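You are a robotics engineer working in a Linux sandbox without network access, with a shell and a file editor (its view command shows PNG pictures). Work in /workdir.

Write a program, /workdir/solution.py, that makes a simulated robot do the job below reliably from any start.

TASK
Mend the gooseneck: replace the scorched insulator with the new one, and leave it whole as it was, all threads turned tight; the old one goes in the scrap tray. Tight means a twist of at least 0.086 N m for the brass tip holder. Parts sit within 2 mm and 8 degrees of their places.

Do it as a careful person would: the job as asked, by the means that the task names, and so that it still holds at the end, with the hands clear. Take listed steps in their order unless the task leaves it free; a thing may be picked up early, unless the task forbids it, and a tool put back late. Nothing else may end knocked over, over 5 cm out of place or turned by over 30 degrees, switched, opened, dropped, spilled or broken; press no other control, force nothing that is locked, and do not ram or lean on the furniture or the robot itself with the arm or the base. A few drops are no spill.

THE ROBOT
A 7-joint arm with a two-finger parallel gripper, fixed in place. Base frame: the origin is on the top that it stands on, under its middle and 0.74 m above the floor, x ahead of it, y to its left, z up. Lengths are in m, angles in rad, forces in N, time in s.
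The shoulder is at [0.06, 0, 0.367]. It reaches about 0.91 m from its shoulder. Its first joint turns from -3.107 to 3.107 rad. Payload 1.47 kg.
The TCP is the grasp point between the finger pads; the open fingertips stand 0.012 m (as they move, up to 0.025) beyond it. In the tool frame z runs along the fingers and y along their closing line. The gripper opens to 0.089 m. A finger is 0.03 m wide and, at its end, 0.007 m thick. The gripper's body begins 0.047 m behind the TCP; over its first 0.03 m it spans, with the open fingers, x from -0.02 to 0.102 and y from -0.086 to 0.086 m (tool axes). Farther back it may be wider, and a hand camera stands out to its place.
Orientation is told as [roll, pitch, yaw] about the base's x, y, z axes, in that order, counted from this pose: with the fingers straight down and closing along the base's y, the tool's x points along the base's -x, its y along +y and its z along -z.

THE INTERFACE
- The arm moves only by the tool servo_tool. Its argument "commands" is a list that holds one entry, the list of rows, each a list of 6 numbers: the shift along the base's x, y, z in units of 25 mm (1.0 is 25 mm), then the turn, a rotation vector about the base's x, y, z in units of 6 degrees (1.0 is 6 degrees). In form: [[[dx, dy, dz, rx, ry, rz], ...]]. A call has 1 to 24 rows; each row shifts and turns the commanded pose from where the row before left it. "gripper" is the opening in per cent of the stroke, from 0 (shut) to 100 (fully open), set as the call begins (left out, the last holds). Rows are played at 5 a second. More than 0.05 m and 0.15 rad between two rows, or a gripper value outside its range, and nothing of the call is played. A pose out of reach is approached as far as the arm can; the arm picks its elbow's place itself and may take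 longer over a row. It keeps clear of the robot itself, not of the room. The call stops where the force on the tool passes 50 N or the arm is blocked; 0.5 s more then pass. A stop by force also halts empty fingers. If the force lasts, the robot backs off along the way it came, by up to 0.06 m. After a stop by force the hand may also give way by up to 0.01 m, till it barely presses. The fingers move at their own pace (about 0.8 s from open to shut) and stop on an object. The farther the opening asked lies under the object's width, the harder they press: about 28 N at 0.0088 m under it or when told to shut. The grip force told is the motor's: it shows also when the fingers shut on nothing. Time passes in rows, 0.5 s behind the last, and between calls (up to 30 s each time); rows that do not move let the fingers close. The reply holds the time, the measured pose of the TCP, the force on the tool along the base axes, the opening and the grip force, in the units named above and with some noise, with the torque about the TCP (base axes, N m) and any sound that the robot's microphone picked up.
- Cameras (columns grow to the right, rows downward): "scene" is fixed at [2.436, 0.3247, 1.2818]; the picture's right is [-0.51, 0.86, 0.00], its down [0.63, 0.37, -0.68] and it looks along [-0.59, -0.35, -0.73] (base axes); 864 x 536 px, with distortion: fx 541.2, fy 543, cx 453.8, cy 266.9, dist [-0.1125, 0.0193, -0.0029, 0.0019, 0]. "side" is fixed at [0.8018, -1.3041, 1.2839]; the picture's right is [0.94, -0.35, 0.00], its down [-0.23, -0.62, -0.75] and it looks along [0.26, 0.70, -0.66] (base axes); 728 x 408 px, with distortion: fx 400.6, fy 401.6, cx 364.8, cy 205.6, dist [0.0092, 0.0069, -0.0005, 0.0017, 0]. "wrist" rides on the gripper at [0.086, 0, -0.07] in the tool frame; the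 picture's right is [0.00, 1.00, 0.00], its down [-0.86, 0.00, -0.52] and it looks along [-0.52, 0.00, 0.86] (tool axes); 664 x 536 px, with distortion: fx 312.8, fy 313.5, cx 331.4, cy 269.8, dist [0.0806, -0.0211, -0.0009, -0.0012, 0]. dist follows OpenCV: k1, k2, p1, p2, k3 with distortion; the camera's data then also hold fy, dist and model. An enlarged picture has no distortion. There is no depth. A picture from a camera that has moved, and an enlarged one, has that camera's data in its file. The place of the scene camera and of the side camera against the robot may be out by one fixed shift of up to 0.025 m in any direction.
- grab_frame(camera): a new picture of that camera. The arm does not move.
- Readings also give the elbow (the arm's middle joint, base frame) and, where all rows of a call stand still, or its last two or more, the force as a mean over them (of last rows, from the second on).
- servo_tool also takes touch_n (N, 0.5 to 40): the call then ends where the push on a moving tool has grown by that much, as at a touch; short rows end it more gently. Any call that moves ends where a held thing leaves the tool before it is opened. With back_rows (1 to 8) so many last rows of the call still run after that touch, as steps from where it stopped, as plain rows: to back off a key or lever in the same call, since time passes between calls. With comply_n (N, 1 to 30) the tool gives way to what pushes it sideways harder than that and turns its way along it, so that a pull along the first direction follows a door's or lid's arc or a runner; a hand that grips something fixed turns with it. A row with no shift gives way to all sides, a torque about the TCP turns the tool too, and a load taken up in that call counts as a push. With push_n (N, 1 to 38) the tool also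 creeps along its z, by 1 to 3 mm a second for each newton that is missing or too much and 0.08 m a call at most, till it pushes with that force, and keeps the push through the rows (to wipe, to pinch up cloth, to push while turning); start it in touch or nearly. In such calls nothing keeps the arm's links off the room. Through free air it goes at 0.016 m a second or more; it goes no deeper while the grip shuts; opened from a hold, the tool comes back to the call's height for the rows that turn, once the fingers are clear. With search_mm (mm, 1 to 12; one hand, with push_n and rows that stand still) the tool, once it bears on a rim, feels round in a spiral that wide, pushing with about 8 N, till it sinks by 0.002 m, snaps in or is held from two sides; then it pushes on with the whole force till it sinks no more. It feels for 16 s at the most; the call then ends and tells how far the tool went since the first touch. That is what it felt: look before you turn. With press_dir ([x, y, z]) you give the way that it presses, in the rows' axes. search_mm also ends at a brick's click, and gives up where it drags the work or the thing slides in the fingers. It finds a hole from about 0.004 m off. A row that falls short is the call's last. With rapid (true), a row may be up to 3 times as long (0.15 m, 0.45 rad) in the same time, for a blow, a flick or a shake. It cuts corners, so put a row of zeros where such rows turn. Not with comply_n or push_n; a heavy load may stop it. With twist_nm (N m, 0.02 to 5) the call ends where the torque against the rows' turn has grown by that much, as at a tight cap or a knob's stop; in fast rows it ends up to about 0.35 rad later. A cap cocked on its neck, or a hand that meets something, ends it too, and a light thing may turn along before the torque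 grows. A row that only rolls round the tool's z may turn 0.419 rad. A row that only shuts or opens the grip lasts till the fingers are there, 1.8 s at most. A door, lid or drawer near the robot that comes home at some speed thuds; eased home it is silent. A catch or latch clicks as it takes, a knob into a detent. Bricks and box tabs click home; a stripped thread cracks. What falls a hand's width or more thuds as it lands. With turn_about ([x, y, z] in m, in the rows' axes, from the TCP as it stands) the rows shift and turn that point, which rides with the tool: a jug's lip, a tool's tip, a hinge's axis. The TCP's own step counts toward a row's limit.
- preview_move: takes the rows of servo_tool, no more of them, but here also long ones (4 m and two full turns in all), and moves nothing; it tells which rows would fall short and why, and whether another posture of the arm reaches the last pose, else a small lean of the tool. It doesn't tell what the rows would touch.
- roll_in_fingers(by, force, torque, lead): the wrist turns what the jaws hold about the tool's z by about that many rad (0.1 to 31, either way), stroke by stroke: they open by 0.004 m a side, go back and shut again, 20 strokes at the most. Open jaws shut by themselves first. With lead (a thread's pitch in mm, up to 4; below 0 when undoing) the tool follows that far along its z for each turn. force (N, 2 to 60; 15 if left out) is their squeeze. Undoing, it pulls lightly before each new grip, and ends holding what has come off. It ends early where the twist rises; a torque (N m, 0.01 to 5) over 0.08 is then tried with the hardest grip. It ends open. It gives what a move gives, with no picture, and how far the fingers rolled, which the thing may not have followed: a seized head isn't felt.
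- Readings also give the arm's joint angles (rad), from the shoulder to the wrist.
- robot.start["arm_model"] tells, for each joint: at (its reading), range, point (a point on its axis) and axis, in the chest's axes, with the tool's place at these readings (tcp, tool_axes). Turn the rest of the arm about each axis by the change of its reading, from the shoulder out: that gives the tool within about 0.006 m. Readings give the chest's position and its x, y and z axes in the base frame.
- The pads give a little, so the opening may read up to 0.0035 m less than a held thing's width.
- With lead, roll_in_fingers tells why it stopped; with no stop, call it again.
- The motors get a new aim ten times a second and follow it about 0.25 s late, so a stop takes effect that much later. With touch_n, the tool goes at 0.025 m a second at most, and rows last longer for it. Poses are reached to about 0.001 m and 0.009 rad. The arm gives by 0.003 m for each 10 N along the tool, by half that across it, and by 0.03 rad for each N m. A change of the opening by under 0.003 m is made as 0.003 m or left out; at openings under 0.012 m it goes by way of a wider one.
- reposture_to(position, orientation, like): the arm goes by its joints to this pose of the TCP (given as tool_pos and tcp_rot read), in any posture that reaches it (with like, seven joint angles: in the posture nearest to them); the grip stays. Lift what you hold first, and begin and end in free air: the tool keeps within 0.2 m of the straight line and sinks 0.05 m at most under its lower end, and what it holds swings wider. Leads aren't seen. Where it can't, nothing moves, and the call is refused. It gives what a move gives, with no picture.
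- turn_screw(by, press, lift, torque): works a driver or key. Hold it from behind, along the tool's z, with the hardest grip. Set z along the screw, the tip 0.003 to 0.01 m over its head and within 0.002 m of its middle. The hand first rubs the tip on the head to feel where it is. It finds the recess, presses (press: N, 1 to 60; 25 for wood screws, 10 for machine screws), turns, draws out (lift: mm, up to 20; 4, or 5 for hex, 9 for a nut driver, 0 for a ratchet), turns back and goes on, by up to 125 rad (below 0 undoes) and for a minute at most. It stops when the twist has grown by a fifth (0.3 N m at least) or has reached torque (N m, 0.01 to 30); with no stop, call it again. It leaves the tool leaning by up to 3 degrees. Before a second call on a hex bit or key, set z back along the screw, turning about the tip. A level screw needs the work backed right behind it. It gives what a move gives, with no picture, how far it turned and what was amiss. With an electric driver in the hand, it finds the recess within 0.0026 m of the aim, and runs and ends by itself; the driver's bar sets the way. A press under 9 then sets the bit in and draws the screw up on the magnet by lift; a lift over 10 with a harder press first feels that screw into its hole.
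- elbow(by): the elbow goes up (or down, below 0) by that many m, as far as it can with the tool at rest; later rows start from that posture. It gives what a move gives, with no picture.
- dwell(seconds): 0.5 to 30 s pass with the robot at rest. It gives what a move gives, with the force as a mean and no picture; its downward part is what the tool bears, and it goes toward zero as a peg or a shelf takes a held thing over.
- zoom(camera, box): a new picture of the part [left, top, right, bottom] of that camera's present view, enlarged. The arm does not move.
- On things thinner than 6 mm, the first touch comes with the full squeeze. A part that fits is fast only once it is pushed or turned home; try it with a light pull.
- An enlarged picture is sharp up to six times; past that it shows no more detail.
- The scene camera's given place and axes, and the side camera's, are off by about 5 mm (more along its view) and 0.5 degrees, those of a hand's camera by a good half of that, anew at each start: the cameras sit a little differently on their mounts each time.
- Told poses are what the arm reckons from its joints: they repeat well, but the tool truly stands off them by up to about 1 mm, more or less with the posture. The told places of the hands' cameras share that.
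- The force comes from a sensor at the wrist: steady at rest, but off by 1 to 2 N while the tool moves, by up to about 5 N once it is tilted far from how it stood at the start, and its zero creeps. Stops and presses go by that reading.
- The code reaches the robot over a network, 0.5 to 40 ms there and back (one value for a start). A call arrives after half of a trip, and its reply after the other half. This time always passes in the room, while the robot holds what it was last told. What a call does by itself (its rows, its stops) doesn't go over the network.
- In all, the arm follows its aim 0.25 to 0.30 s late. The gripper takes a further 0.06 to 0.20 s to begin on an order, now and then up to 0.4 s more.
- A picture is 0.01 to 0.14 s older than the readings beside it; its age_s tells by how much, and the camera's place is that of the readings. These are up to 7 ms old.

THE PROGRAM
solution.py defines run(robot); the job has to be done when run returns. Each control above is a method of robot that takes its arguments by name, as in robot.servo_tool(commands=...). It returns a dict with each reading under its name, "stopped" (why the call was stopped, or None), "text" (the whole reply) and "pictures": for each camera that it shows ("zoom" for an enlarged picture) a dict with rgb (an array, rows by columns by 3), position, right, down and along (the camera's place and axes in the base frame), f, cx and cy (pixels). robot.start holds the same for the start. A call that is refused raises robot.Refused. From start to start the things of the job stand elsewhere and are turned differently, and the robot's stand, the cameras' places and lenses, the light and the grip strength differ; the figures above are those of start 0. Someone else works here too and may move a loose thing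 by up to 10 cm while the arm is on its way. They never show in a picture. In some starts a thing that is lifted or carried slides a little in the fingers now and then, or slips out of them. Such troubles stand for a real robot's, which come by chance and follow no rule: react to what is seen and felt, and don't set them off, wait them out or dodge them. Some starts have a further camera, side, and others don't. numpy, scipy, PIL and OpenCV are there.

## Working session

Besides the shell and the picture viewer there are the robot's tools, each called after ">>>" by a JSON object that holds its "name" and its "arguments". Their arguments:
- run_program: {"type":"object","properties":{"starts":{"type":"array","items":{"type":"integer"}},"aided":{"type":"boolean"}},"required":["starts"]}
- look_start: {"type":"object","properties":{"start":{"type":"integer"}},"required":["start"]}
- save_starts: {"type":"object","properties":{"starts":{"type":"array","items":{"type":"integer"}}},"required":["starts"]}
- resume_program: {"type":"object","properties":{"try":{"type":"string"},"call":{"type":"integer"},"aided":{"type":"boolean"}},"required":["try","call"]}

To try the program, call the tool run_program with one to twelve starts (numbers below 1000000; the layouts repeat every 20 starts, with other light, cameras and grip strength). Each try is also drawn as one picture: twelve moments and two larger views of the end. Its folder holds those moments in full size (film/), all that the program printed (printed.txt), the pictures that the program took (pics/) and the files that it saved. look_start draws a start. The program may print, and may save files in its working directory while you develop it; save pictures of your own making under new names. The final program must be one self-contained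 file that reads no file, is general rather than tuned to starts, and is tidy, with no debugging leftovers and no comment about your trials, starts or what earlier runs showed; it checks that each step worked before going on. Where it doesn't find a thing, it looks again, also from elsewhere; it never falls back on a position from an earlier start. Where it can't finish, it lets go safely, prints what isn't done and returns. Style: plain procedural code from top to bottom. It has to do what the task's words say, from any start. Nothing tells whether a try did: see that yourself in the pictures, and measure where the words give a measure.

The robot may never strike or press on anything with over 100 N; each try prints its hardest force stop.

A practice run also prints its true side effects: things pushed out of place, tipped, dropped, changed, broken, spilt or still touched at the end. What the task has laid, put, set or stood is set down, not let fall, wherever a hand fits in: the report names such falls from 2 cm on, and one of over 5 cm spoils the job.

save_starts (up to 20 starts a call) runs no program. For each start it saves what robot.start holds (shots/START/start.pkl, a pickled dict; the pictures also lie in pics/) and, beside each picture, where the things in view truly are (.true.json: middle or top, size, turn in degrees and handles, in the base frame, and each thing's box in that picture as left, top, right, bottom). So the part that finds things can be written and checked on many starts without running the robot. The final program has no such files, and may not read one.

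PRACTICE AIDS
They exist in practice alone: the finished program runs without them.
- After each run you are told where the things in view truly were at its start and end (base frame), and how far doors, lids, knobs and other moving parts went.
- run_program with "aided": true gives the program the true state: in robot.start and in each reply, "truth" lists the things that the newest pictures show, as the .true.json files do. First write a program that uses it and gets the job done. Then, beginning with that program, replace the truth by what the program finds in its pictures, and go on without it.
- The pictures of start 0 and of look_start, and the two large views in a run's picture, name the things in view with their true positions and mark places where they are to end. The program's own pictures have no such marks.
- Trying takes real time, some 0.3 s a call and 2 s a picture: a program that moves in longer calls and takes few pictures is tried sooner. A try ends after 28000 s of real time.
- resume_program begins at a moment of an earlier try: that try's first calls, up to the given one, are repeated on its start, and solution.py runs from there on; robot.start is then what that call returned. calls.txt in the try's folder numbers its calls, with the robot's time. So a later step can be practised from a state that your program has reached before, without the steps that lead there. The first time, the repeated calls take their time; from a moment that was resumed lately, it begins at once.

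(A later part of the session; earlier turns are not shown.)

```bash
cd /workdir; cat src/60_look.py
```

```text
# ---------------------------------------------------------------- looking

CLEAR = 0.55                # the support at which a match is believed
NO_SHIFT = np.zeros((1, 3))


def wrist_view(picture):
    view = make_view(picture, job.mount)
    view.tool = view.told @ np.linalg.inv(job.eye)
    view.gap, view.blockers = job.reading['finger_gap'], job.stack
    return view


def look():
    return wrist_view(job.robot.grab_frame(camera='wrist')['pictures']['wrist'])


def zoom(points, margin):
    """An enlarged wrist picture of some points and of what is within a margin of them."""
    job.lens.camera = tool_now() @ job.eye @ job.mount
    size = np.array(job.lens.rgb.shape[1::-1])
    pixels = np.clip(project(job.lens, np.reshape(points, (-1, 3))), 0, size)
    span = np.ptp(pixels, axis=0) + 2 * margin * pixels_per_m(job.lens, np.reshape(points, (-1, 3))[0])
    span = size * np.clip((span / size).max(), 1 / 6, 1)
    corner = np.clip((pixels.min(0) + pixels.max(0) - span) / 2, 0, size - span)
    box = np.round(np.r_[corner, corner + span]).astype(int).tolist()
    return wrist_view(job.robot.zoom(camera='wrist', box=box)['pictures']['zoom'])


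def spins(part, place):
    """A part's pose at each turn about its axis that makes it look different."""
    return [place @ pose(NO_SHIFT[0], turned(Z * angle))
            for angle in np.radians(range(0, 60, 10) if part.hexagon else [0])]


def spin_freedom(part, place):
    return [place[:3, 2] * 0.2] if part.hexagon else []


def shift_torch(point):
    """Take note that the neck stands at this point."""
    shift = at(point, 0) - neck()
    job.torch = shifted(job.torch, shift)
    for part in job.stack:
        part.place = shifted(part.place, shift)


def see_neck(reach=0.01):
    """Measure where the neck is, by the topmost part on it; gives the support of the match."""
    top = job.stack[-1]
    view = zoom(skin(top, top.place), reach + 0.004)
    level = [X * 0.01, Y * 0.01]
    score, place = match(view, top, spins(top, top.place), grid(X, Y, reach), level,
                         spin_freedom(top, top.place))
    if score > CLEAR:
        shift_torch(neck() + (place - top.place)[:3, 3])
        if top in (OLD, NEW, DIFFUSER):     # these have play, so ask what they sit on
            core = job.stack[-2]
            shift_torch(neck() + (refine(view, core, core.place, level, []) - core.place)[:3, 3])
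    return score


def see_on_neck(part):
    """Whether the part sits on the neck, at whatever height; notes its pose."""
    frame = part.place[:3, :3] if on_neck(part) else turned(Z * natural_yaw(neck()))
    below = max(other.place[2, 3] + other.length for other in job.stack if other is not part)
    seated = pose(neck(part.seat), frame)
    view = zoom(np.r_[skin(part, seated), [neck(below + part.length / 2)]], 0.01)
    for heights in ([part.seat], np.arange(part.seat + 0.004, below + 0.002, 0.004)):
        guesses = [guess for height in heights for guess in spins(part, at_height(seated, height))]
        score, place = match(view, part, guesses, grid(X, Y, 0.005), np.eye(3) * 0.003,
                             [X * 0.03, Y * 0.03] + spin_freedom(part, seated))
        if score > CLEAR + 0.05 and apart(place[:3, 3], neck()) < 0.008:
            if abs(place[2, 3] - part.seat) < SEATED:
                place = refine(view, part, pose(at(place[:3, 3], part.seat), levelled(place)),
                               [X * 0.01, Y * 0.01], spin_freedom(part, seated))
            leave_neck(part)
            if part in (HOLDER, SHROUD) and place[2, 3] < part.entry + 0.001:
                shift_torch(place[:3, 3])
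            part.place = place
            job.stack.append(part)
            return True
    return False


def rested(view, part, place):
    """A pose slid along the line of sight until the part rests on what is under it."""
    sight = middle(part, place) - view.camera[:3, 3]
    points = skin(part, place).reshape(len(part.section), -1, 3)
    points = np.linspace(points, np.roll(points, 1, 0), 6).reshape(-1, 3)
    points = points + sight / sight[2] * (PLATE_SIZE[2] / 2 - points[:, 2].min())
    gap = lowest(part, place) - PLATE_SIZE[2] / 2 + (points[:, 2] - floor_under(points)).min()
    return shifted(place, -gap * sight / sight[2])


def resting_match(view, part, guesses, reach):
    """Match a part that stands or lies on the bench, the plate or the tray, or leans on an edge."""
    shifts, lying = [X * 0.01, Y * 0.01], is_lying(guesses[0])
    turns = [Z * 0.2] if lying or part.hexagon else []
    score, place = match(view, part, guesses, grid(X, Y, reach), shifts, turns)
    if lying:
        side = unit(np.cross(Z, place[:3, 2]))
        tipped = [rested(view, part, swung(place, middle(part, place), side * tip))
                  for tip in np.arange(-5, 6) * 0.07]
        tipped.sort(key=lambda guess: apply(guess, Z * 0.4 * part.length)[2])
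        guesses = [guess for each in tipped[:3] for guess in spins(part, each)[::2]]
        score, place = match(view, part, guesses, grid(X, Y, reach), shifts + [Z * 0.002],
                             [Z * 0.1, side * 0.1] + spin_freedom(part, place))
    if part in (OLD, NEW) and is_white(view, place) != (part is NEW):
        score = 0.0
    return score, place


def is_white(view, place):
    """Whether an insulator is pale and colourless, rather than dark and brown."""
    angles = np.linspace(0, 2 * np.pi, 24)
    wall = apply(place, np.stack([circle(NEW, 0.0082, z, angles) for z in (0.002, 0.007, 0.012)]))
    r, g, b = sample(view.rgb, project(view, wall)).reshape(-1, 3).T + 4
    ring = middle(NEW, place) + circle(NEW, 0.025, 0, angles)
    around = np.median(sample(view.rgb, project(view, ring[None]))[..., 1]) + 4
    return bool(np.percentile(g, 75) / around > (np.median(r / b) / 1.26) ** 8)


def see_resting(part, reach=0.012):
    """Whether the part rests about where it is thought to; notes its pose."""
    guess = part.place
    if not is_lying(guess):
        guess = pose(guess[:3, 3], levelled(guess))
        guess = shifted(guess, Z * (floor_under(guess[:3, 3]) - lowest(part, guess)))
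    view = zoom(skin(part, guess), reach + 0.004)
    score, place = resting_match(view, part, spins(part, guess), reach)
    if score > CLEAR:
        part.place = place
    return score > CLEAR


def identify(part, point):
    """Match a part, in every way that it can rest, near a point; gives (support, pose)."""
    view = zoom(point, 0.7 * part.length + 0.025)
    found = []
    for tilt in np.radians(part.rests):
        lying = np.sin(tilt) > 0.5
        guesses = []
        for yaw in np.arange(0, 2 * np.pi, min(0.005 / part.length, 0.2)) if lying else [0]:
            frame = turned(Z * (yaw + natural_yaw(point))) @ turned(Y * tilt) @ turned(Z * np.pi / 6)
            guess = pose(point - frame[:, 2] * part.length / 2, frame)
            guess = rested(view, part, guess)
            guesses += [guess] if lying else spins(part, guess)
        found.append(resting_match(view, part, guesses, 0.006 + 0.2 * part.length))
        if found[-1][0] > 0.78:
            break
    return max(found, key=lambda entry: entry[0])


def blobs(view):
    """Points on small things that lie on the bench, on the plate or in the tray."""
    green, blue, red, seen = chart([view], 0.01)
    if job.tray is not None:
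        red &= within(job.tray, TRAY_SIZE, CELLS, 0.02)
    odd = (seen & job.ground & ~(green | blue | red)).astype(np.uint8)
    eye = view.camera[:3, 3]
    solids = [np.r_[slab(*box), slab(*box[:3], box[3] - 0.03)] for box in TORCH_BOXES]
    solids = [apply(job.torch, solid) for solid in solids]
    solids.append(np.concatenate([skin(part, part.place) for part in job.stack]
                                 + [skin(STUD, pose(neck(0.05)))]))
    for solid in solids:
        shadow = eye + (solid - eye) * ((0.01 - eye[2]) / (solid[:, 2:] - eye[2]))
        cv2.fillConvexPoly(odd, cv2.convexHull(np.int32(np.round((shadow[:, :2] + 1) / CELL))), 0)
    odd = cv2.morphologyEx(odd, cv2.MORPH_CLOSE, disc(0.003))
    odd = cv2.morphologyEx(odd, cv2.MORPH_OPEN, np.ones((3, 3), np.uint8))
    _, _, stats, centres = cv2.connectedComponentsWithStats(odd)
    return [at(centre * CELL - 1, 0.01) for centre, area in zip(centres, stats[:, 4] * CELL ** 2)
            if 1.2e-4 < area < 4e-3]


def search(part):
    """Look over the bench from one place after another until the part is found."""
    near = neck() if part.place is None else part.place[:3, 3]
    part.place = None
    along = job.torch[:3, 0]
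    places = [(neck() + along * 0.06, swing) for swing in (0, 2.1, -2.1)]
    places += [(neck() + turned(Z * angle) @ along * 0.18, 0) for angle in np.arange(5) * 1.257]
    for point, swing in places:
        hover(point, swing, SURVEY_HEIGHT)
        view = look()
        known = [middle(other, other.place) for other in PARTS if other.place is not None]
        points = [p for p in blobs(view) if apart(p, near) < 0.55]
        points.sort(key=lambda p: apart(p, near) + any(apart(p, k) < 0.02 for k in known))
        best, place = 0.4, None
        for point in points[:6]:
            score, found = identify(part, point)
            taken = any(np.linalg.norm(middle(part, found) - k) < 0.01 for k in known)
            if score > best and not (taken and score < 0.78):
                best, place = score, found
            if best > 0.65:
                break
        if place is not None and best < 0.78:
            hover(middle(part, place), swing)
            best, place = identify(part, middle(part, place))
        if best > CLEAR:
            part.place = place
            return
    raise GiveUp(f'the {part.name} is nowhere to be seen')


def find(part):
    """Look for a part where it was left, then on the neck, then all over the bench."""
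    if part.place is not None and not on_neck(part):
        hover(middle(part, part.place))
        if see_resting(part):
            return
    if part is not OLD or not on_neck(NEW):
        hover(neck())
        if see_on_neck(part):
            return
        stack = job.stack
        leave_neck(part)
        if see_neck() < CLEAR:
            job.stack = stack
            find_torch()
            hover(neck())
            if see_on_neck(part):
                return
    leave_neck(part)
    search(part)


def see_held():
    """Measure how the held part sits in the fingers; gives whether it could be made out."""
    part = job.held
    expected = tool_now() @ job.hold
    for slides, tips, reach in (([0], [0], 0.004),
                                (np.arange(0, part.length, 0.007), np.arange(-4, 5) * 0.1, 0.006)):
        view = zoom(np.r_[skin(part, expected), skin(part, expected) - Z * slides[-1]], 0.008)
        expected = view.tool @ job.hold
        across, closing, along = view.tool[:3, :3].T
        pad = apply(view.tool, Z * 0.018)
        guesses = [swung(shifted(expected, -Z * slide), pad, closing * tip)
                   for slide in slides for tip in tips]
        score, place = match(view, part, guesses, grid(across, along, reach),
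                             [across * 0.004, closing * 0.001, along * 0.004],
                             [closing * 0.06, across * 0.01] + spin_freedom(part, expected))
        job.hold_seen = score > CLEAR
        if job.hold_seen:
            job.hold = np.linalg.inv(view.tool) @ place
            break
    return job.hold_seen


# ---------------------------------------------------------------- getting to know the bench

def find_plate_roughly():
    """The plate's pose from the room's cameras, or else by sweeping the wrist camera round."""
    views = [make_view(picture) for name, picture in job.robot.start['pictures'].items()
             if name != 'wrist']
    for bearing in (0, 0, 0.7, 1.4, 0.7, 0, -0.7, -1.4):
        for view in views:
            green, blue, _, _ = chart([view], 0.01)
            job.bench = bench_top(green)
            plate = fit_box(blue & job.bench, green, PLATE_SIZE)
            if plate is not None:
                return plate
        hover(SHOULDER + turned(Z * bearing) @ X * 0.5, height=0.42)
        views = [look(), make_view(job.robot.grab_frame(camera='scene')['pictures']['scene'])]
    raise GiveUp('the torch is nowhere to be seen')


def find_torch():
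    """Find the plate with the wrist camera, and the neck at one of its ends."""
    centre = apply(job.torch, X * NECK_TO_PLATE)
    views = []
    for swing in (0, 1.6, -1.6):
        hover(centre + unit(at(centre - SHOULDER, 0)) * 0.04, swing, SURVEY_HEIGHT + 0.03)
        views.append(look())
        green, blue, _, _ = chart(views, PLATE_SIZE[2])
        plate = fit_box(blue & (apart(CELLS, centre) < 0.33), green, PLATE_SIZE)
        if plate is None:
            continue
        ends = [plate @ pose(NO_SHIFT[0], turned(Z * angle)) @ pose(-X * NECK_TO_PLATE)
                for angle in (0, np.pi)]
        for end in sorted(ends, key=lambda end: apart(end[:3, 3], neck())):
            shift_torch(end[:3, 3])
            job.torch = end
            hover(neck(), height=SURVEY_HEIGHT)
            if see_neck(0.025) > CLEAR:
                return
    raise GiveUp('the neck of the torch is nowhere to be seen')


def calibrate():
    """Work out how the wrist camera truly sits, by watching the shroud's mouth from all round.
    Gives the wide pictures taken on the way, or nothing if the sightings disagree."""
    sightings, pictures, eyes = [], [], []

    def misfit(unknown):
        mount = pose(unknown[:3], turned(unknown[3:6]))
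        mouth = at(unknown[6:], MOUTH.seat)
        errors = [(apply(np.linalg.inv(told @ mount), mouth) - seen) / (0.00015, 0.00015, 0.0008)
                  for told, seen in sightings]
        return np.concatenate(errors + [unknown[:3] / 0.005, unknown[3:6] / 0.006])

    for swing, aside, height in ((0, 0, 0.32), (0, 0, 0.215), (1.8, 0, 0.215), (1.8, 0.05, 0.3),
                                 (-1.8, -0.05, 0.3), (-1.8, 0, 0.215)):
        hover(neck() + turned(Z * (natural_yaw(neck()) - swing)) @ Y * aside, swing, height)
        view = zoom(neck(MOUTH.seat), 0.024)
        view.blockers = []
        sight = unit(neck(MOUTH.seat) - view.camera[:3, 3])
        guesses = [pose(neck(MOUTH.seat) + sight * depth) for depth in np.arange(-3, 4) * 0.005]
        score, place = match(view, MOUTH, guesses, grid(X, Y, 0.012), np.eye(3) * 0.01)
        if score < CLEAR:
            continue
        sightings.append((view.told, apply(np.linalg.inv(view.camera), place[:3, 3])))
        eyes.append(np.linalg.inv(tool_now()) @ view.told)
        fit = least_squares(misfit, np.r_[np.zeros(6), neck()[:2]], x_scale=1e-3, loss='soft_l1')
        job.mount = pose(fit.x[:3], turned(fit.x[3:6]))
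        shift_torch(fit.x[6:])
        if height > SAFE_HEIGHT:
            pictures.append(job.robot.grab_frame(camera='wrist')['pictures']['wrist'])
    if len(sightings) < 5 or np.abs(fit.fun).max() > 12:
        job.mount = np.eye(4)
        return []
    turn = Rotation.from_matrix(np.array(eyes)[:, :3, :3]).mean().as_matrix()
    job.eye = pose(np.mean(eyes, axis=0)[:3, 3], turn)
    return [wrist_view(picture) for picture in pictures]


def see_tray(views):
    """Whether the views show the scrap tray; notes its pose."""
    green, _, red, _ = chart(views, TRAY_SIZE[2])
    tray = fit_box(red & job.bench, green, TRAY_SIZE)
    if tray is not None:
        job.tray = tray
    return tray is not None


def find_tray():
    """Look at the tray from right over it, after searching round the torch if need be."""
    for point, swing in [(None, 0)] + [(neck(), swing) for swing in (2.1, 0, -2.1)]:
        if point is not None:
            hover(point, swing, SURVEY_HEIGHT)
            see_tray([look()])
        if job.tray is not None:
            hover(job.tray[:3, 3], height=0.25)
            if see_tray([look()]):
                return
    raise GiveUp('the scrap tray is nowhere to be seen')


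def map_bench(views):
    """Note where the bench is free, and how high the things are that are not part of the job."""
    roughly = cv2.dilate(np.uint8(job.bench), disc(0.06)) > 0
    green = chart(views, 0.0)[0] & roughly
    job.bench = bench_top(green | (depth_inside(job.bench) > 0.05))
    see_tray(views)
    known = green | within(job.torch @ pose(X * NECK_TO_PLATE), PLATE_SIZE, CELLS, 0.012)
    if job.tray is not None:
        known |= within(job.tray, TRAY_SIZE, CELLS, 0.02)
    strange = cv2.morphologyEx(np.uint8(job.bench & ~known), cv2.MORPH_OPEN, disc(0.022)) > 0
    job.ground = job.bench & ~strange
    job.room, job.inland = depth_inside(green), depth_inside(job.bench)
    heights = np.minimum(0.02 + 2 * depth_inside(strange), 0.3)
    job.clutter = (CELLS + heights[..., None] * Z)[::3, ::3][strange[::3, ::3]]


def survey():
    """Find the torch, calibrate the wrist camera on it and map the bench."""
    plate = find_plate_roughly()
    if apart(apply(plate, X), SHOULDER) > apart(apply(plate, -X), SHOULDER):
        plate = plate @ pose(NO_SHIFT[0], turned(Z * np.pi))
    job.torch = plate @ pose(-X * NECK_TO_PLATE)
    for part in job.stack:
        part.place = pose(neck(part.seat), turned(Z * natural_yaw(neck())))
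    for _ in range(3):
        find_torch()
        views = calibrate()
        if views:
            map_bench(views)
            return
    raise GiveUp('the wrist camera could not be calibrated on the shroud')
```

```bash
cd /workdir; cat src/70_plan.py src/80_handle.py src/90_job.py
```

```text
# ---------------------------------------------------------------- choosing grips and places

PITCH_RANGE = (-0.45, 1.22)     # how far the hand can lean when it is close to the bench


def clearance(tool, gap, points):
    """How far the hand stays from some points as it comes straight down to a pose."""
    if not in_reach(tool):
        return 0.0
    points = points[apart(points, tool[:3, 3]) < 0.46]
    drops = np.array([0, 0.008, 0.02, 0.04, 0.07, 0.11, 0.15])
    x, y, z = np.moveaxis(apply(np.linalg.inv(tool), points - Z * drops[:, None, None]), -1, 0)
    y = np.abs(y)
    fingers = [np.abs(x) - 0.015, z - FINGERTIP, -0.047 - z,
               y - gap / 2 - 0.008 - 0.55 * (FINGERTIP - z)]
    body = [np.abs(x) - np.clip(0.006 - 0.3 * z, 0.02, 0.055), y - 0.075, np.abs(z + 0.25) - 0.203]
    camera = [np.abs(x - 0.0525) - 0.0525, y - 0.03, np.abs(z + 0.085) - 0.035]
    return min(np.max(sides, axis=0).min(initial=1.0) for sides in (fingers, body, camera))


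def choose(options, part, wanted):
    """The best (tool pose, opening) of some (cost, tool pose, opening), or None. Each mm short
    of the wanted clearance adds one to the cost, and each failure of a like pose adds ten."""
    points = obstacles(part)
    best, chosen = np.inf, None
    for cost, tool, gap in sorted(options, key=lambda option: option[0]):
        if cost < best:
            room = clearance(tool, gap, points)
            cost += 1000 * max(wanted - room, 0)
            cost += 10 * sum(apart(tool[:3, 3], failed[:3, 3]) < 0.06
                             and np.linalg.norm((tool - failed)[:3, :3]) < 0.3 for failed in job.shunned)
            if room > 0.001 and cost < best:
                best, chosen = cost, (tool, gap)
    return chosen


def opening_for(part):
    return 2 * part.radius + 0.018


def grip_at(point, floor, yaw, pitch=0.0):
    """The tool pose with the fingertips at a point, as low as they get over a floor."""
    return hand(at(point, floor + 0.0012 + 0.015 * abs(pitch)), yaw, pitch) @ pose(-Z * FINGERTIP)


def righting_grip(part, place):
    """The grip on a lying part, with its top towards the camera, in which it can be stood up."""
    return grip_at(apply(place, Z * (part.hem + 0.015)), lowest(part, place),
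                   heading(-place[:3, 2]), np.radians(part.slant))


def standing_grips(part):
    """The ways to take a part that stands on its foot or on its head: (cost, tool pose, opening)."""
    place = part.place
    height = part.grip - FINGERTIP if place[2, 2] > 0 else max(part.length - 0.02, 0.005)
    height += lowest(part, place) + 0.006
    for turn, pitch, aside in product(np.radians(range(-180, 180, 60 if part.hexagon else 15)),
                                      (0, 0.25, -0.25, 0.5, 0.75), (0, 0.008, -0.008)):
        yaw = heading(place[:3, 0]) + turn
        pad = at(place[:3, 3] + turned(Z * yaw) @ X * aside, height + 0.012 * abs(pitch))
        yield (0.5 * abs(turn) + 20 * abs(pitch) + 800 * abs(aside),
               hand(pad, yaw, pitch) @ pose(Z * (0.006 - FINGERTIP)), opening_for(part))


def lying_grips(part):
    """The ways to take a part that lies on its side, by its sides or by its ends."""
    place, axis = part.place, part.place[:3, 2]
    base = lowest(part, place)
    yield 0, righting_grip(part, place), opening_for(part)
    for turn, pitch, floor in product((0, np.pi), (0, 0.35, -0.35, 0.7), (base, PLATE_SIZE[2])):
        for along in np.linspace(-0.002, part.length + 0.002, 7):
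            point = apply(place, Z * along)
            if base <= floor < point[2] - 0.004:
                yield (8 + 8 * abs(pitch) + 100 * abs(along - 0.4 * part.length),
                       grip_at(point, floor, heading(axis) + turn, pitch), opening_for(part))
        for aside in (0, 0.008, -0.008) if floor == base else ():
            point = middle(part, place) + np.cross(Z, axis) * aside
            yield (16 + 8 * abs(pitch) + 300 * abs(aside) + 20 * abs(axis[2]),
                   grip_at(point, base, heading(axis) + turn + np.pi / 2, pitch),
                   part.length + 0.018 + 2 * part.radius * abs(axis[2]))


def grip_for(part):
    """The best way to take a part: (tool pose, opening)."""
    ways = lying_grips(part) if is_lying(part.place) else standing_grips(part)
    chosen = choose([(cost + 0.5 * abs(swing_of(tool)) + 300 * less, tool, min(gap - less, FULL_OPENING))
                     for cost, tool, gap in ways for less in (0, 0.011)], part, 0.01)
    if chosen is None:
        raise Trouble(f'the hand cannot get at the {part.name}')
    return chosen


def by_its_ends():
    """Whether the held part lies along the fingers' closing line."""
    return abs(job.hold[1, 2]) > 0.7


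def askew():
    """How far the held part is from hanging upright along the fingers."""
    return np.arccos(np.clip(-job.hold[2, 2], -1, 1))


def upright_pitch():
    """The pitch of the hand at which the held part stands upright."""
    return np.arctan2(job.hold[0, 2], -job.hold[2, 2])


def holding_at(spot, yaw, pitch):
    """The tool pose that sets the held part down on a spot."""
    tool = hand(np.zeros(3), yaw, pitch)
    place = tool @ job.hold
    fingers = -FINGERTIP * np.cos(pitch) - 0.015 * abs(np.sin(pitch))
    return shifted(tool, spot - at(middle(job.held, place), min(lowest(job.held, place), fingers)))


def place_on_bench():
    """The tool pose in which to set the held part down: upright if the hand can lean so far,
    else on its side, where it can be taken again to be stood up."""
    part = job.held
    pitches = wrap(upright_pitch() + np.array([0, np.pi / 2, -np.pi / 2]))
    miss = np.abs(pitches - np.clip(pitches, *PITCH_RANGE))
    stands = not by_its_ends() and miss[0] < 0.75 * np.arctan2(part.radius, part.length / 2)
    pitch = pitches[0] if stands else 0.0 if by_its_ends() else pitches[1 + miss[1:].argmin()]
    pitch = np.clip(pitch, *PITCH_RANGE)
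    near = (apart(CELLS, neck()) < 0.35) & (job.room > 0.03) & (job.inland > 0.06)
    points, options = obstacles(part), []
    others = [other.place[:3, 3] for other in PARTS if other is not part and other.place is not None]
    for spot in CELLS[::7, ::7][near[::7, ::7]]:
        if apart(points, spot).min() < 0.03 or apart(np.array(others + [neck()]), spot).min() < 0.085:
            continue
        cramped = max(0.15 - lookup(job.inland, spot), 0) + max(0.45 - apart(spot, SHOULDER), 0)
        for swing in (0, 0.8, -0.8, 1.6, -1.6)[:5 if pitch < 0.6 else 3]:
            tool = holding_at(spot, natural_yaw(spot) - swing, pitch)
            cost = 40 * apart(spot, neck()) + 60 * cramped + abs(swing) * (1 + 4 * abs(pitch))
            if not stands:
                room = clearance(righting_grip(part, tool @ job.hold), opening_for(part), points)
                cost += 1000 * max(0.025 - room, 0)
            options.append((cost, tool, release_gap()))
    chosen = choose(options, part, 0.02)
    if chosen is None:
        raise GiveUp(f'there is no room on the bench for the {part.name}')
    return chosen[0]


def place_in_tray():
    """The tool pose in which to set the held part down in the scrap tray."""
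    options = []
    for x, y, swing, pitch in product((-0.02, -0.01, 0, 0.01, 0.02), (-0.01, 0, 0.01),
                                      np.radians(range(-90, 91, 15)), (0, 0.25, 0.5)):
        spot = apply(job.tray, np.array([x, y, TRAY_FLOOR]))
        options.append((100 * np.hypot(x, y) + abs(swing) + 8 * pitch,
                        holding_at(spot, natural_yaw(spot) - swing, pitch), release_gap()))
    chosen = choose(options, job.held, 0.012)
    if chosen is None:
        raise GiveUp('the hand cannot get into the scrap tray')
    return chosen[0]


# ---------------------------------------------------------------- handling parts

def shut_on(part):
    """Shut the fingers, and note how the part sits between them."""
    set_opening(0)
    job.hold = np.linalg.inv(tool_now()) @ part.place
    axis = job.hold[:3, 2]
    squared = unit(axis * ([0, 1, 0] if by_its_ends() else [1, 0, 1]))
    job.hold = swung(job.hold, middle(part, job.hold), np.cross(axis, squared))
    job.hold[1, 3] -= middle(part, job.hold)[1]
    width = np.ptp(skin(part, job.hold)[:, 1])
    if not max(part.narrowest, 0.008) < job.reading['finger_gap'] < width + 0.004:
        raise Trouble(f'the fingers missed the {part.name}')


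def reach_for(tool, gap):
    """Put the open fingers round something, coming from above."""
    travel(tool)
    set_opening(gap)
    move_gently(tool)


def close_in(part):
    """Put the open fingers round a loose part, looking at it just over it and once there.
    Gives whether it is where the grip was planned for."""
    tool, gap = grip_for(part)
    planned = middle(part, part.place)
    travel(tool)
    set_opening(gap)
    for height in (np.ptp(skin(part, part.place)[:, 2]) + 0.012, 0):
        move_gently(shifted(tool, Z * height))
        if not see_resting(part):
            raise Trouble(f'the {part.name} is no longer where it was')
        if np.linalg.norm(middle(part, part.place) - planned) > 0.0035:
            return False
    return True


def lift(part):
    """Lift the part that the fingers are shut on, and see how it hangs."""
    job.held, job.hold_seen = part, True
    if move(shifted(job.aim, Z * 0.012), step=0.002, touch_n=20):
        let_go()
        raise Trouble(f'the {part.name} is stuck')
    leave_neck(part)
    rise()
    see_held()


def take(part):
    """Pick up a part that has just been seen."""
    if part is HOLDER and on_neck(part):
        unscrew()
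    else:
        if on_neck(part):
            reach_for(*grip_for(part))
        elif not any(close_in(part) for _ in range(3)):
            raise Trouble(f'the {part.name} does not keep still')
        shut_on(part)
    lift(part)


def set_down(tool):
    """Carry the held part to its pose, lower it until it touches and let it go."""
    part, axis = job.held, job.hold[:3, 2]
    spot = middle(part, tool @ job.hold)
    spot[2] = floor_under(spot)
    _, pitch, yaw = angles_of(tool)
    travel(tool)
    see_held()
    if np.linalg.norm(job.hold[:3, 2] - axis) > 0.15:
        raise Trouble(f'the {part.name} has turned in the fingers')
    tool = holding_at(spot, yaw, pitch)
    early = move(shifted(tool, Z * 0.012), step=0.02, touch_n=5)
    if early and see_held() and lowest(part, tool_now() @ job.hold) > spot[2] + 0.006:
        job.shunned.append(tool)
        raise Trouble(f'something is in the way of the {part.name}')
    if not early:
        move(shifted(tool, Z * -0.006), step=0.0015, touch_n=3)
    let_go()
    rise()


def holder_grip(swing):
    """The pose on the flats of the holder that is nearest to a swing of the wrist."""
    flats = heading(HOLDER.place[:3, 0])
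    sixths = np.round(wrap(natural_yaw(neck()) - swing - flats) / (np.pi / 3))
    return hand(neck(HOLDER.place[2, 3] + HOLDER.grip), flats + sixths * np.pi / 3)


def turn_holder(angle, step=0.14, **options):
    """Turn the gripped holder along its thread, undoing it for an angle over zero.
    Gives whether a rising twist stopped the turn."""
    start, lead = job.aim, THREAD_PITCH / (2 * np.pi)
    axis = apply(start, job.hold[:3, 3])
    angles = np.linspace(0, angle, int(np.ceil(abs(angle) / step)) + 1)[1:]
    stopped = follow([shifted(swung(start, axis, Z * a), Z * a * lead) for a in angles], **options)
    angle = wrap(angles_of(job.aim)[2] - angles_of(start)[2] - angle / 2) + angle / 2
    if abs(angle) > 2.7:    # the thread has drawn the hand round its true axis
        shift_torch(neck() + (tool_now()[:3, 3] - axis - turned(Z * angle) @ (start[:3, 3] - axis)) / 2)
    HOLDER.place = pose(neck(max(HOLDER.place[2, 3] + angle * lead, HOLDER.seat)),
                        turned(Z * (heading(HOLDER.place[:3, 0]) + angle)))
    return stopped


def swing_back(swing):
    """Open the fingers a little and bring them to other flats of the holder."""
    set_opening(0.028)
    move(holder_grip(swing), turn=0.35, unwind=True)


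def comes_away():
    """Pull lightly on what the fingers are shut on; gives whether it follows."""
    start = last = tool_now()[2, 3]
    while (move(at_height(job.aim, start + 0.004), step=0.0008, touch_n=3)
           and tool_now()[2, 3] > last + 0.0005):
        last = tool_now()[2, 3]
    return tool_now()[2, 3] > start + 0.002


def unscrew():
    """Undo the holder by half turns until a light pull finds it free."""
    reach_for(holder_grip(np.pi / 2), opening_for(HOLDER))
    for _ in range(14):
        shut_on(HOLDER)
        turn_holder(np.pi, step=0.35)
        if comes_away():
            return
        swing_back(np.pi / 2)
    raise Trouble('the tip holder does not come free')


def tighten(zero):
    """Turn the holder on in small steps while its twist rises; gives whether it has got tight."""
    twists = [0.0]
    for _ in range(20):
        turn_holder(-0.03)
        twists.append(job.reading['ft_torque'][2] - zero)
        if min(twists[-2:]) >= TIGHT:
            return True
        if len(twists) > 6 and max(twists[-3:]) < 0.03:
            break
    return False


def screw_tight():
    """Run the holder down its thread by half turns, and tighten it."""
    reach_for(holder_grip(-np.pi / 2), opening_for(HOLDER))
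    for _ in range(16):
        zero = job.reading['ft_torque'][2]
        shut_on(HOLDER)
        if turn_holder(swing_of(job.aim) - np.pi / 2, twist_nm=0.1) and tighten(zero):
            let_go()
            return
        swing_back(-np.pi / 2)
    raise Trouble('the tip holder does not get tight')


def snap_home():
    """Push the shroud until it snaps in, and try it with a light pull."""
    tool = hand(at(SHROUD.place[:3, 3], SHROUD.place[2, 3] + SHROUD.grip), natural_yaw(neck()))
    reach_for(tool, opening_for(SHROUD))
    shut_on(SHROUD)
    move(shifted(tool, Z * -0.016), step=0.001, touch_n=22)
    set_opening(0.036)
    move(at_height(tool, SHROUD.seat + SHROUD.grip))
    shut_on(SHROUD)
    loose = comes_away()
    let_go()
    if loose:
        raise Trouble('the gas shroud did not snap in')


def feel_down(tool, free):
    """Lower the tool towards a pose, which it is free to do down to some height over it.
    Go on after each touch that lets it further; gives how far over the pose it ends."""
    for height in (free + 0.007, free + 0.003):
        move_exactly(shifted(tool, Z * height), step=0.004, touch_n=4)
    move_exactly(shifted(tool, Z * -0.004), step=0.002, touch_n=4)
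    left, before = (tool_now() - tool)[2, 3], np.inf
    while 0.0012 < left < before - 0.0005:
        move(at_height(job.aim, tool[2, 3] - 0.004), step=0.0015, touch_n=6)
        left, before = (tool_now() - tool)[2, 3], left
    return left


def lower_onto_neck():
    """Thread the held part onto the neck as far as it goes without force, and let it go."""
    part = job.held
    for _ in range(4):
        swing = -2.0 if part is HOLDER else np.clip(wrap(heading(job.hold[:3, 0] * [-1, 1, 0])), -2, 2)
        yaw = natural_yaw(neck()) - swing
        travel(hand(neck() + turned(Z * yaw) @ X * 0.035, yaw))
        if not see_held() or askew() > 0.3:
            raise Trouble(f'the {part.name} is askew in the fingers')
        if see_neck() < CLEAR:
            raise Trouble('the neck is no longer where it was')
        tool = hand(np.zeros(3), yaw, upright_pitch())
        tool = shifted(tool, neck(part.entry) - (tool @ job.hold)[:3, 3])
        travel(tool)
        if feel_down(tool, stack_top() - part.entry) < part.leeway:
            break
    else:
        raise Trouble(f'the {part.name} does not go onto the neck')
    job.held = None
    part.place = pose(neck(part.entry), (tool @ job.hold)[:3, :3])
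    job.stack.append(part)
    if part is HOLDER:
        follow([job.aim] * 3, push_n=3)
        turn_holder(-4.0, twist_nm=0.1)
    let_go()


# ---------------------------------------------------------------- the job

def take_off(part):
    """Take a part off the neck and stand it on the bench."""
    find(part)
    if on_neck(part):
        take(part)
        set_down(place_on_bench())
        find(part)
    if on_neck(part):
        raise Trouble(f'the {part.name} is still on the neck')


def is_scrapped(part):
    find_tray()
    find(part)
    return job.scrapped and within(job.tray, TRAY_SIZE, middle(part, part.place), -0.005)


def scrap(part):
    """Set a part down in the scrap tray, unless it is seen to lie there as it was set."""
    if is_scrapped(part):
        return
    job.scrapped = False
    take(part)
    find_tray()
    set_down(place_in_tray())
    job.scrapped = True
    if not is_scrapped(part):
        raise Trouble(f'the {part.name} is not in the tray')


def put_on(part):
    """Put a part on the neck, make it fast and see that it is home."""
    find(part)
    if not on_neck(part) or part.place[2, 3] > part.entry + 0.002:
        take(part)
        if not job.hold_seen or askew() > 0.2:
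            raise Trouble(f'the {part.name} has to be stood up and taken afresh')
        lower_onto_neck()
        find(part)
    if on_neck(part) and part in (HOLDER, SHROUD):
        (screw_tight if part is HOLDER else snap_home)()
        find(part)
    if not on_neck(part):
        raise Trouble(f'the {part.name} has not stayed on the neck')
    if part.place[2, 3] > part.seat + SEATED:
        take(part)
        raise Trouble(f'the {part.name} does not go home, and has been taken off again')


def free_hand():
    """Set down whatever is held, and get the open hand clear of the work."""
    if job.held is not None:
        rise()
        see_held()
        set_down(place_on_bench())
    elif job.reading['gripper_force'] > 1:
        let_go()
    rise()
    job.reading = job.robot.dwell(seconds=1.5)


def insist(step, *parts):
    """Do a step, and do it again from a fresh look for as long as there is hope."""
    for attempt in range(16):
        try:
            if attempt:
                free_hand()
            return step(*parts)
        except (Trouble, job.robot.Refused) as trouble:
            print(f'Trying again: {trouble}.')
    raise GiveUp('the same step has failed too often')


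def begin(robot):
    job.robot, job.reading = robot, robot.start
    job.aim = tool_now()
    job.held, job.hold, job.hold_seen = None, np.eye(4), False
    job.mount, job.lens = np.eye(4), make_view(robot.start['pictures']['wrist'])
    job.eye = np.linalg.inv(job.aim) @ job.lens.told
    job.tray, job.scrapped, job.shunned = None, False, []
    job.stack = [STUD, OLD, HOLDER, DIFFUSER, SHROUD]
    for part in PARTS:
        part.place = None


def run(robot):
    begin(robot)
    steps = [('find the torch', survey),
             ('find the new insulator', search, NEW),
             ('take the gas shroud off', take_off, SHROUD),
             ('take the gas diffuser off', take_off, DIFFUSER),
             ('unscrew the tip holder', take_off, HOLDER),
             ('scrap the scorched insulator', scrap, OLD),
             ('put the new insulator on', put_on, NEW),
             ('screw the tip holder tight', put_on, HOLDER),
             ('put the gas diffuser on', put_on, DIFFUSER),
             ('push the gas shroud home', put_on, SHROUD),
             ('check the scrap tray', scrap, OLD)]
    try:
        while steps:
            insist(*steps[0][1:])
            steps.pop(0)
        print('The gooseneck is mended.')
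    except GiveUp as reason:
        print(f'Stopped, as {reason}. Not done: {", ".join(step[0] for step in steps)}.')
    try:
        insist(free_hand)
        move(at_height(job.aim, SURVEY_HEIGHT))
    except (GiveUp, Trouble) as reason:
        print(f'The hand is not clear of the work, as {reason}.')
```

```bash
cd /workdir; cat dev/lg.sh; cat dev/footer.py; ls runs/030_start29; wc -l runs/030_start29/log.txt; grep -n -i "trying\|slip\|trouble" runs/030_start29/log.txt | cut -c1-200
```

```text
#!/bin/bash
# lg.sh run from to [width] : log without servo lines unless S=1
awk -v a=$2 -v b=$3 '$1>=a && $1<=b' /workdir/runs/$1/log.txt | { [ -n "$S" ] && cat || grep -v '^ *[0-9]* *[0-9.]* *\. '; } | sed -e 's/  */ /g' -e 's/cpu [0-9.]*//' -e 's/\[ /[/g' -e 's/ \]/]/g' | cut -c1-${4:-170}


# ======================= development footer =======================
import time as _time, traceback as _tb, pickle as _pk, os as _os
_LOG = open('log.txt', 'w'); _REC = open('rec.pkl', 'wb'); _depth = [0]; _TH = {}; _n = [0]; _t = [0.0]; _pic = [0]
_NAMES = {'gas shroud': 'copper gas shroud', 'tip holder': 'brass tip holder'}
np.set_printoptions(precision=4, suppress=True, linewidth=200)
_os.makedirs('dbg', exist_ok=True)
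def _log(*a):
    _LOG.write(f'{_n[0]:4d} {_t[0]:6.1f} ' + ' ' * _depth[0] + ' '.join(map(str, a)) + '\n'); _LOG.flush()
_print = print
def print(*a): _log('PRINT', *a); _print(*a)
def _truth(part):
    t = _TH.get(_NAMES.get(part.name, part.name))
    return t
def _note(r):
    for t in r.get('truth', []):
        if 'centre' in t and 'size' in t:
            o = _TH.get(t['name']); held = getattr(job, 'held', None)
            if o and (np.linalg.norm(np.array(o['centre']) - t['centre']) > 0.0025 or abs(o['tilt'] - t['tilt']) > 3) and not (held is not None and _NAMES.get(held.name, held.name) == t['name']):
                _log('MOVED', t['name'], o['centre'], '->', t['centre'], 'tilt', t['tilt'])
            _TH[t['name']] = t
class _Spy:
    def __init__(s, robot):
        s.r = robot; s.start = robot.start; s.Refused = robot.Refused; _note(robot.start)
        _pk.dump(('start', {}, robot.start), _REC)
    def __getattr__(s, name):
        def call(**kw):
            _n[0] += 1
            r = getattr(s.r, name)(**kw); _t[0] = r.get('t', _t[0]); _note(r)
            _pk.dump((name, kw, {**r, 'pictures': {k: {**v, 'rgb': None} for k, v in r.get('pictures', {}).items()}}), _REC); _REC.flush()
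            if r.get('pictures'): _pic[0] = _n[0]
            if 'tool_pos' in r:
                o = {k: (round(float(v), 1) if isinstance(v, float) else v) for k, v in kw.items() if k != 'commands'}
                _log('.', len(kw.get('commands', [[]])[0]), o or '', 'p', r['tool_pos'], 'r', r['tcp_rot'], 'F', r['ft_force'], 'Tz', r['ft_torque'][2], 'g', r['finger_gap'], 'j7', r['joint angles'][6], (r['stopped'] or '')[:40].replace('stopped in','ST'), r.get('heard') or '')
            return r
        return call
def _short(v):
    if isinstance(v, SimpleNamespace): return getattr(v, 'name', 'view')
    if isinstance(v, np.ndarray) and v.shape == (4, 4): return f'<{v[:3,3]} z{np.round(v[:3,2],2)} x{np.degrees(heading(v[:3,0])):.0f}>'
    if isinstance(v, (tuple, list)): return '(' + ', '.join(_short(x) for x in v[:4]) + ')'
    if isinstance(v, (float, np.floating)): return f'{v:.3f}'
    return str(v)[:60]
def _wrap(name):
    f = globals()[name]
    def g(*a, **k):
        _log(name, *[_short(x) for x in a]); _depth[0] += 1; t0 = _time.process_time()
        try: r = f(*a, **k)
        finally: _depth[0] -= 1
        extra = ''
        part = a[0] if a and isinstance(a[0], SimpleNamespace) and hasattr(a[0], 'name') else None
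        place = part.place if part is not None else None
        if name == 'see_held': part = job.held; place = tool_now() @ job.hold; extra = 'hold ' + _short(job.hold)
        if name in ('see_neck', 'calibrate', 'find_torch'): extra = f'neck {neck()[:2]} yaw {np.degrees(heading(job.torch[:3,0])):.1f} TRUE {_TH.get("torch gooseneck",{}).get("yaw")} {_TH.get(_NAMES.get(job.stack[-1].name,job.stack[-1].name),{}).get("centre")}'
        if name == 'calibrate': extra += f' mount {job.mount[:3,3]}'
        if name == 'see_tray' and job.tray is not None: extra = _short(job.tray) + f' TRUE {_TH.get("scrap tray",{}).get("centre")} {_TH.get("scrap tray",{}).get("yaw")}'
        if name in ('see_on_neck', 'see_resting', 'search', 'see_held') and place is not None:
            extra += ' at ' + _short(place); t = _truth(part)
            if t: extra += f' ERR {np.round((middle(part, place) - t["centre"]) * 1000, 1)} tilt {t["tilt"]} yaw {t["yaw"]}'
        if r is not None or extra: _log('=', name, _short(r), extra, f'cpu {_time.process_time()-t0:.1f}')
        return r
    globals()[name] = g
for _f in ('survey find_plate_roughly find_torch calibrate map_bench see_tray find_tray search identify find see_neck see_on_neck see_resting see_held '
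           'close_in grip_for straighten_arm comes_away take lift set_down place_on_bench place_in_tray unscrew screw_tight snap_home lower_onto_neck feel_down tighten take_off scrap put_on free_hand').split(): _wrap(_f)
_match = match; _k = [0]
def match(view, part, *a, **k):
    score, place = _match(view, part, *a, **k); _k[0] += 1
    im = np.ascontiguousarray((255 * (view.rgb / 255) ** 0.65).astype(np.uint8))
    for q in project(view, outline(view, part, place)[0]): cv2.circle(im, tuple(np.round(q * 8).astype(int).tolist()), 8, (0, 255, 255), -1, cv2.LINE_AA, 3)
    cv2.putText(im, f'{_n[0]} {part.name[:14]} {score:.2f}', (5, 30), 0, 1.0, (255, 255, 0), 2)
    cv2.imwrite(f'dbg/{_n[0]:04d}_{_k[0]:03d}.jpg', im[:, :, ::-1], [1, 70])
    _log('match', part.name, f'{score:.2f}', _short(place)); return score, place
_run = run
def run(robot):
    try: (globals().get('_test') or _run)(_Spy(robot))
    except Exception: _log('CRASH', _tb.format_exc()); _print('CRASH', _tb.format_exc()[-600:])
    _log('END', [(n, t['centre'], t['yaw'], t['tilt']) for n, t in _TH.items() if t['size'][0] < 0.07], f'cpu {_time.process_time():.0f}')
calls.txt
dbg
film
film.png
log.txt
pics
printed.txt
rec.pkl
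solution.py
738 runs/030_start29/log.txt
326: 178  305.9 PRINT Trying again: the tip holder slipped out of the fingers.
381: 200  347.4 PRINT Trying again: the tip holder has to be stood up and taken afresh.
426: 218  395.6 PRINT Trying again: the tip holder slipped out of the fingers.
481: 241  443.8 PRINT Trying again: the tip holder has to be stood up and taken afresh.
```

```bash
cd /workdir; cat dev/drop2.py; cat dev/ed.py; ls dev
```

```text
import re as _re
_S = int(_re.findall(r'start(\d+)', _os.getcwd())[-1]); _rng = np.random.default_rng(_S)
def _drop(part):
    insist(lambda: (find(part), take(part)))
    a = _rng.uniform(0, 6.28); d = _rng.uniform(0.012, 0.03) if _rng.random() < 0.6 else _rng.uniform(0.05, 0.1)
    p = neck() + np.array([np.cos(a), np.sin(a), 0]) * d
    move(hand(at(p, job.aim[2, 3] if apart(job.aim[:3, 3], neck()) < 0.02 else 0.22), angles_of(job.aim)[2], _rng.uniform(-0.3, 0.3)))
    _log('INJECT DROP', part.name, d)
    job.robot.servo_tool(commands=[[[0] * 6]], gripper=45)
    try: set_opening(0)
    except Trouble: pass
    free_hand()
_said = []
def print(*a): _log('PRINT', *a); _said.append(a[0])
def _try(step, part):
    _said.clear(); t = _t[0]; n = _n[0]
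    try: insist(step, part); ok = 'ok'
    except GiveUp as e: ok = f'FAIL {e}'
    tr = _truth(part) or {}
    _print(part.name[:9], n, ok, len(_said), 'retries', int(_t[0] - t), 's', '' if ok == 'ok' else (tr.get('centre'), tr.get('tilt')))
    _log('RESULT', part.name, ok)
    return ok == 'ok'
def _test(robot):
    begin(robot); insist(survey); insist(search, NEW)
    for part, n in ((SHROUD, 2), (DIFFUSER, 2), (HOLDER, 2), (OLD, 1), (NEW, 2)):
        ok = True
        for k in range(n):
            _drop(part)
            ok = _try(scrap if part is OLD else put_on, part)
            if not ok: insist(free_hand); break
        if ok and part not in (OLD, NEW): insist(take_off, part)
def sub(f,a,b):
    s=open('/workdir/src/'+f).read(); assert s.count(a)==1,(f,a,s.count(a)); open('/workdir/src/'+f,'w').write(s.replace(a,b))
def between(f,a,b,new):
    s=open('/workdir/src/'+f).read(); i=s.index(a); j=s.index(b,i) if b else len(s); open('/workdir/src/'+f,'w').write(s[:i]+new+s[j:])
aided.py
base.py
c1.txt
c2.txt
cal3.npy
cal4.npy
cal5.npy
cal6.npy
cal7.npy
cal8.npy
data.py
drop.py
drop2.py
ed.py
footer.py
lg.sh
lib.py
mont.py
rec.py
ring0.py
src_v1
src_v2
t1.py
t10.py
t11.py
t2.py
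t3.py
t4.py
t5.py
t6.py
t7.py
t8.py
t9.py
vis0.py
```

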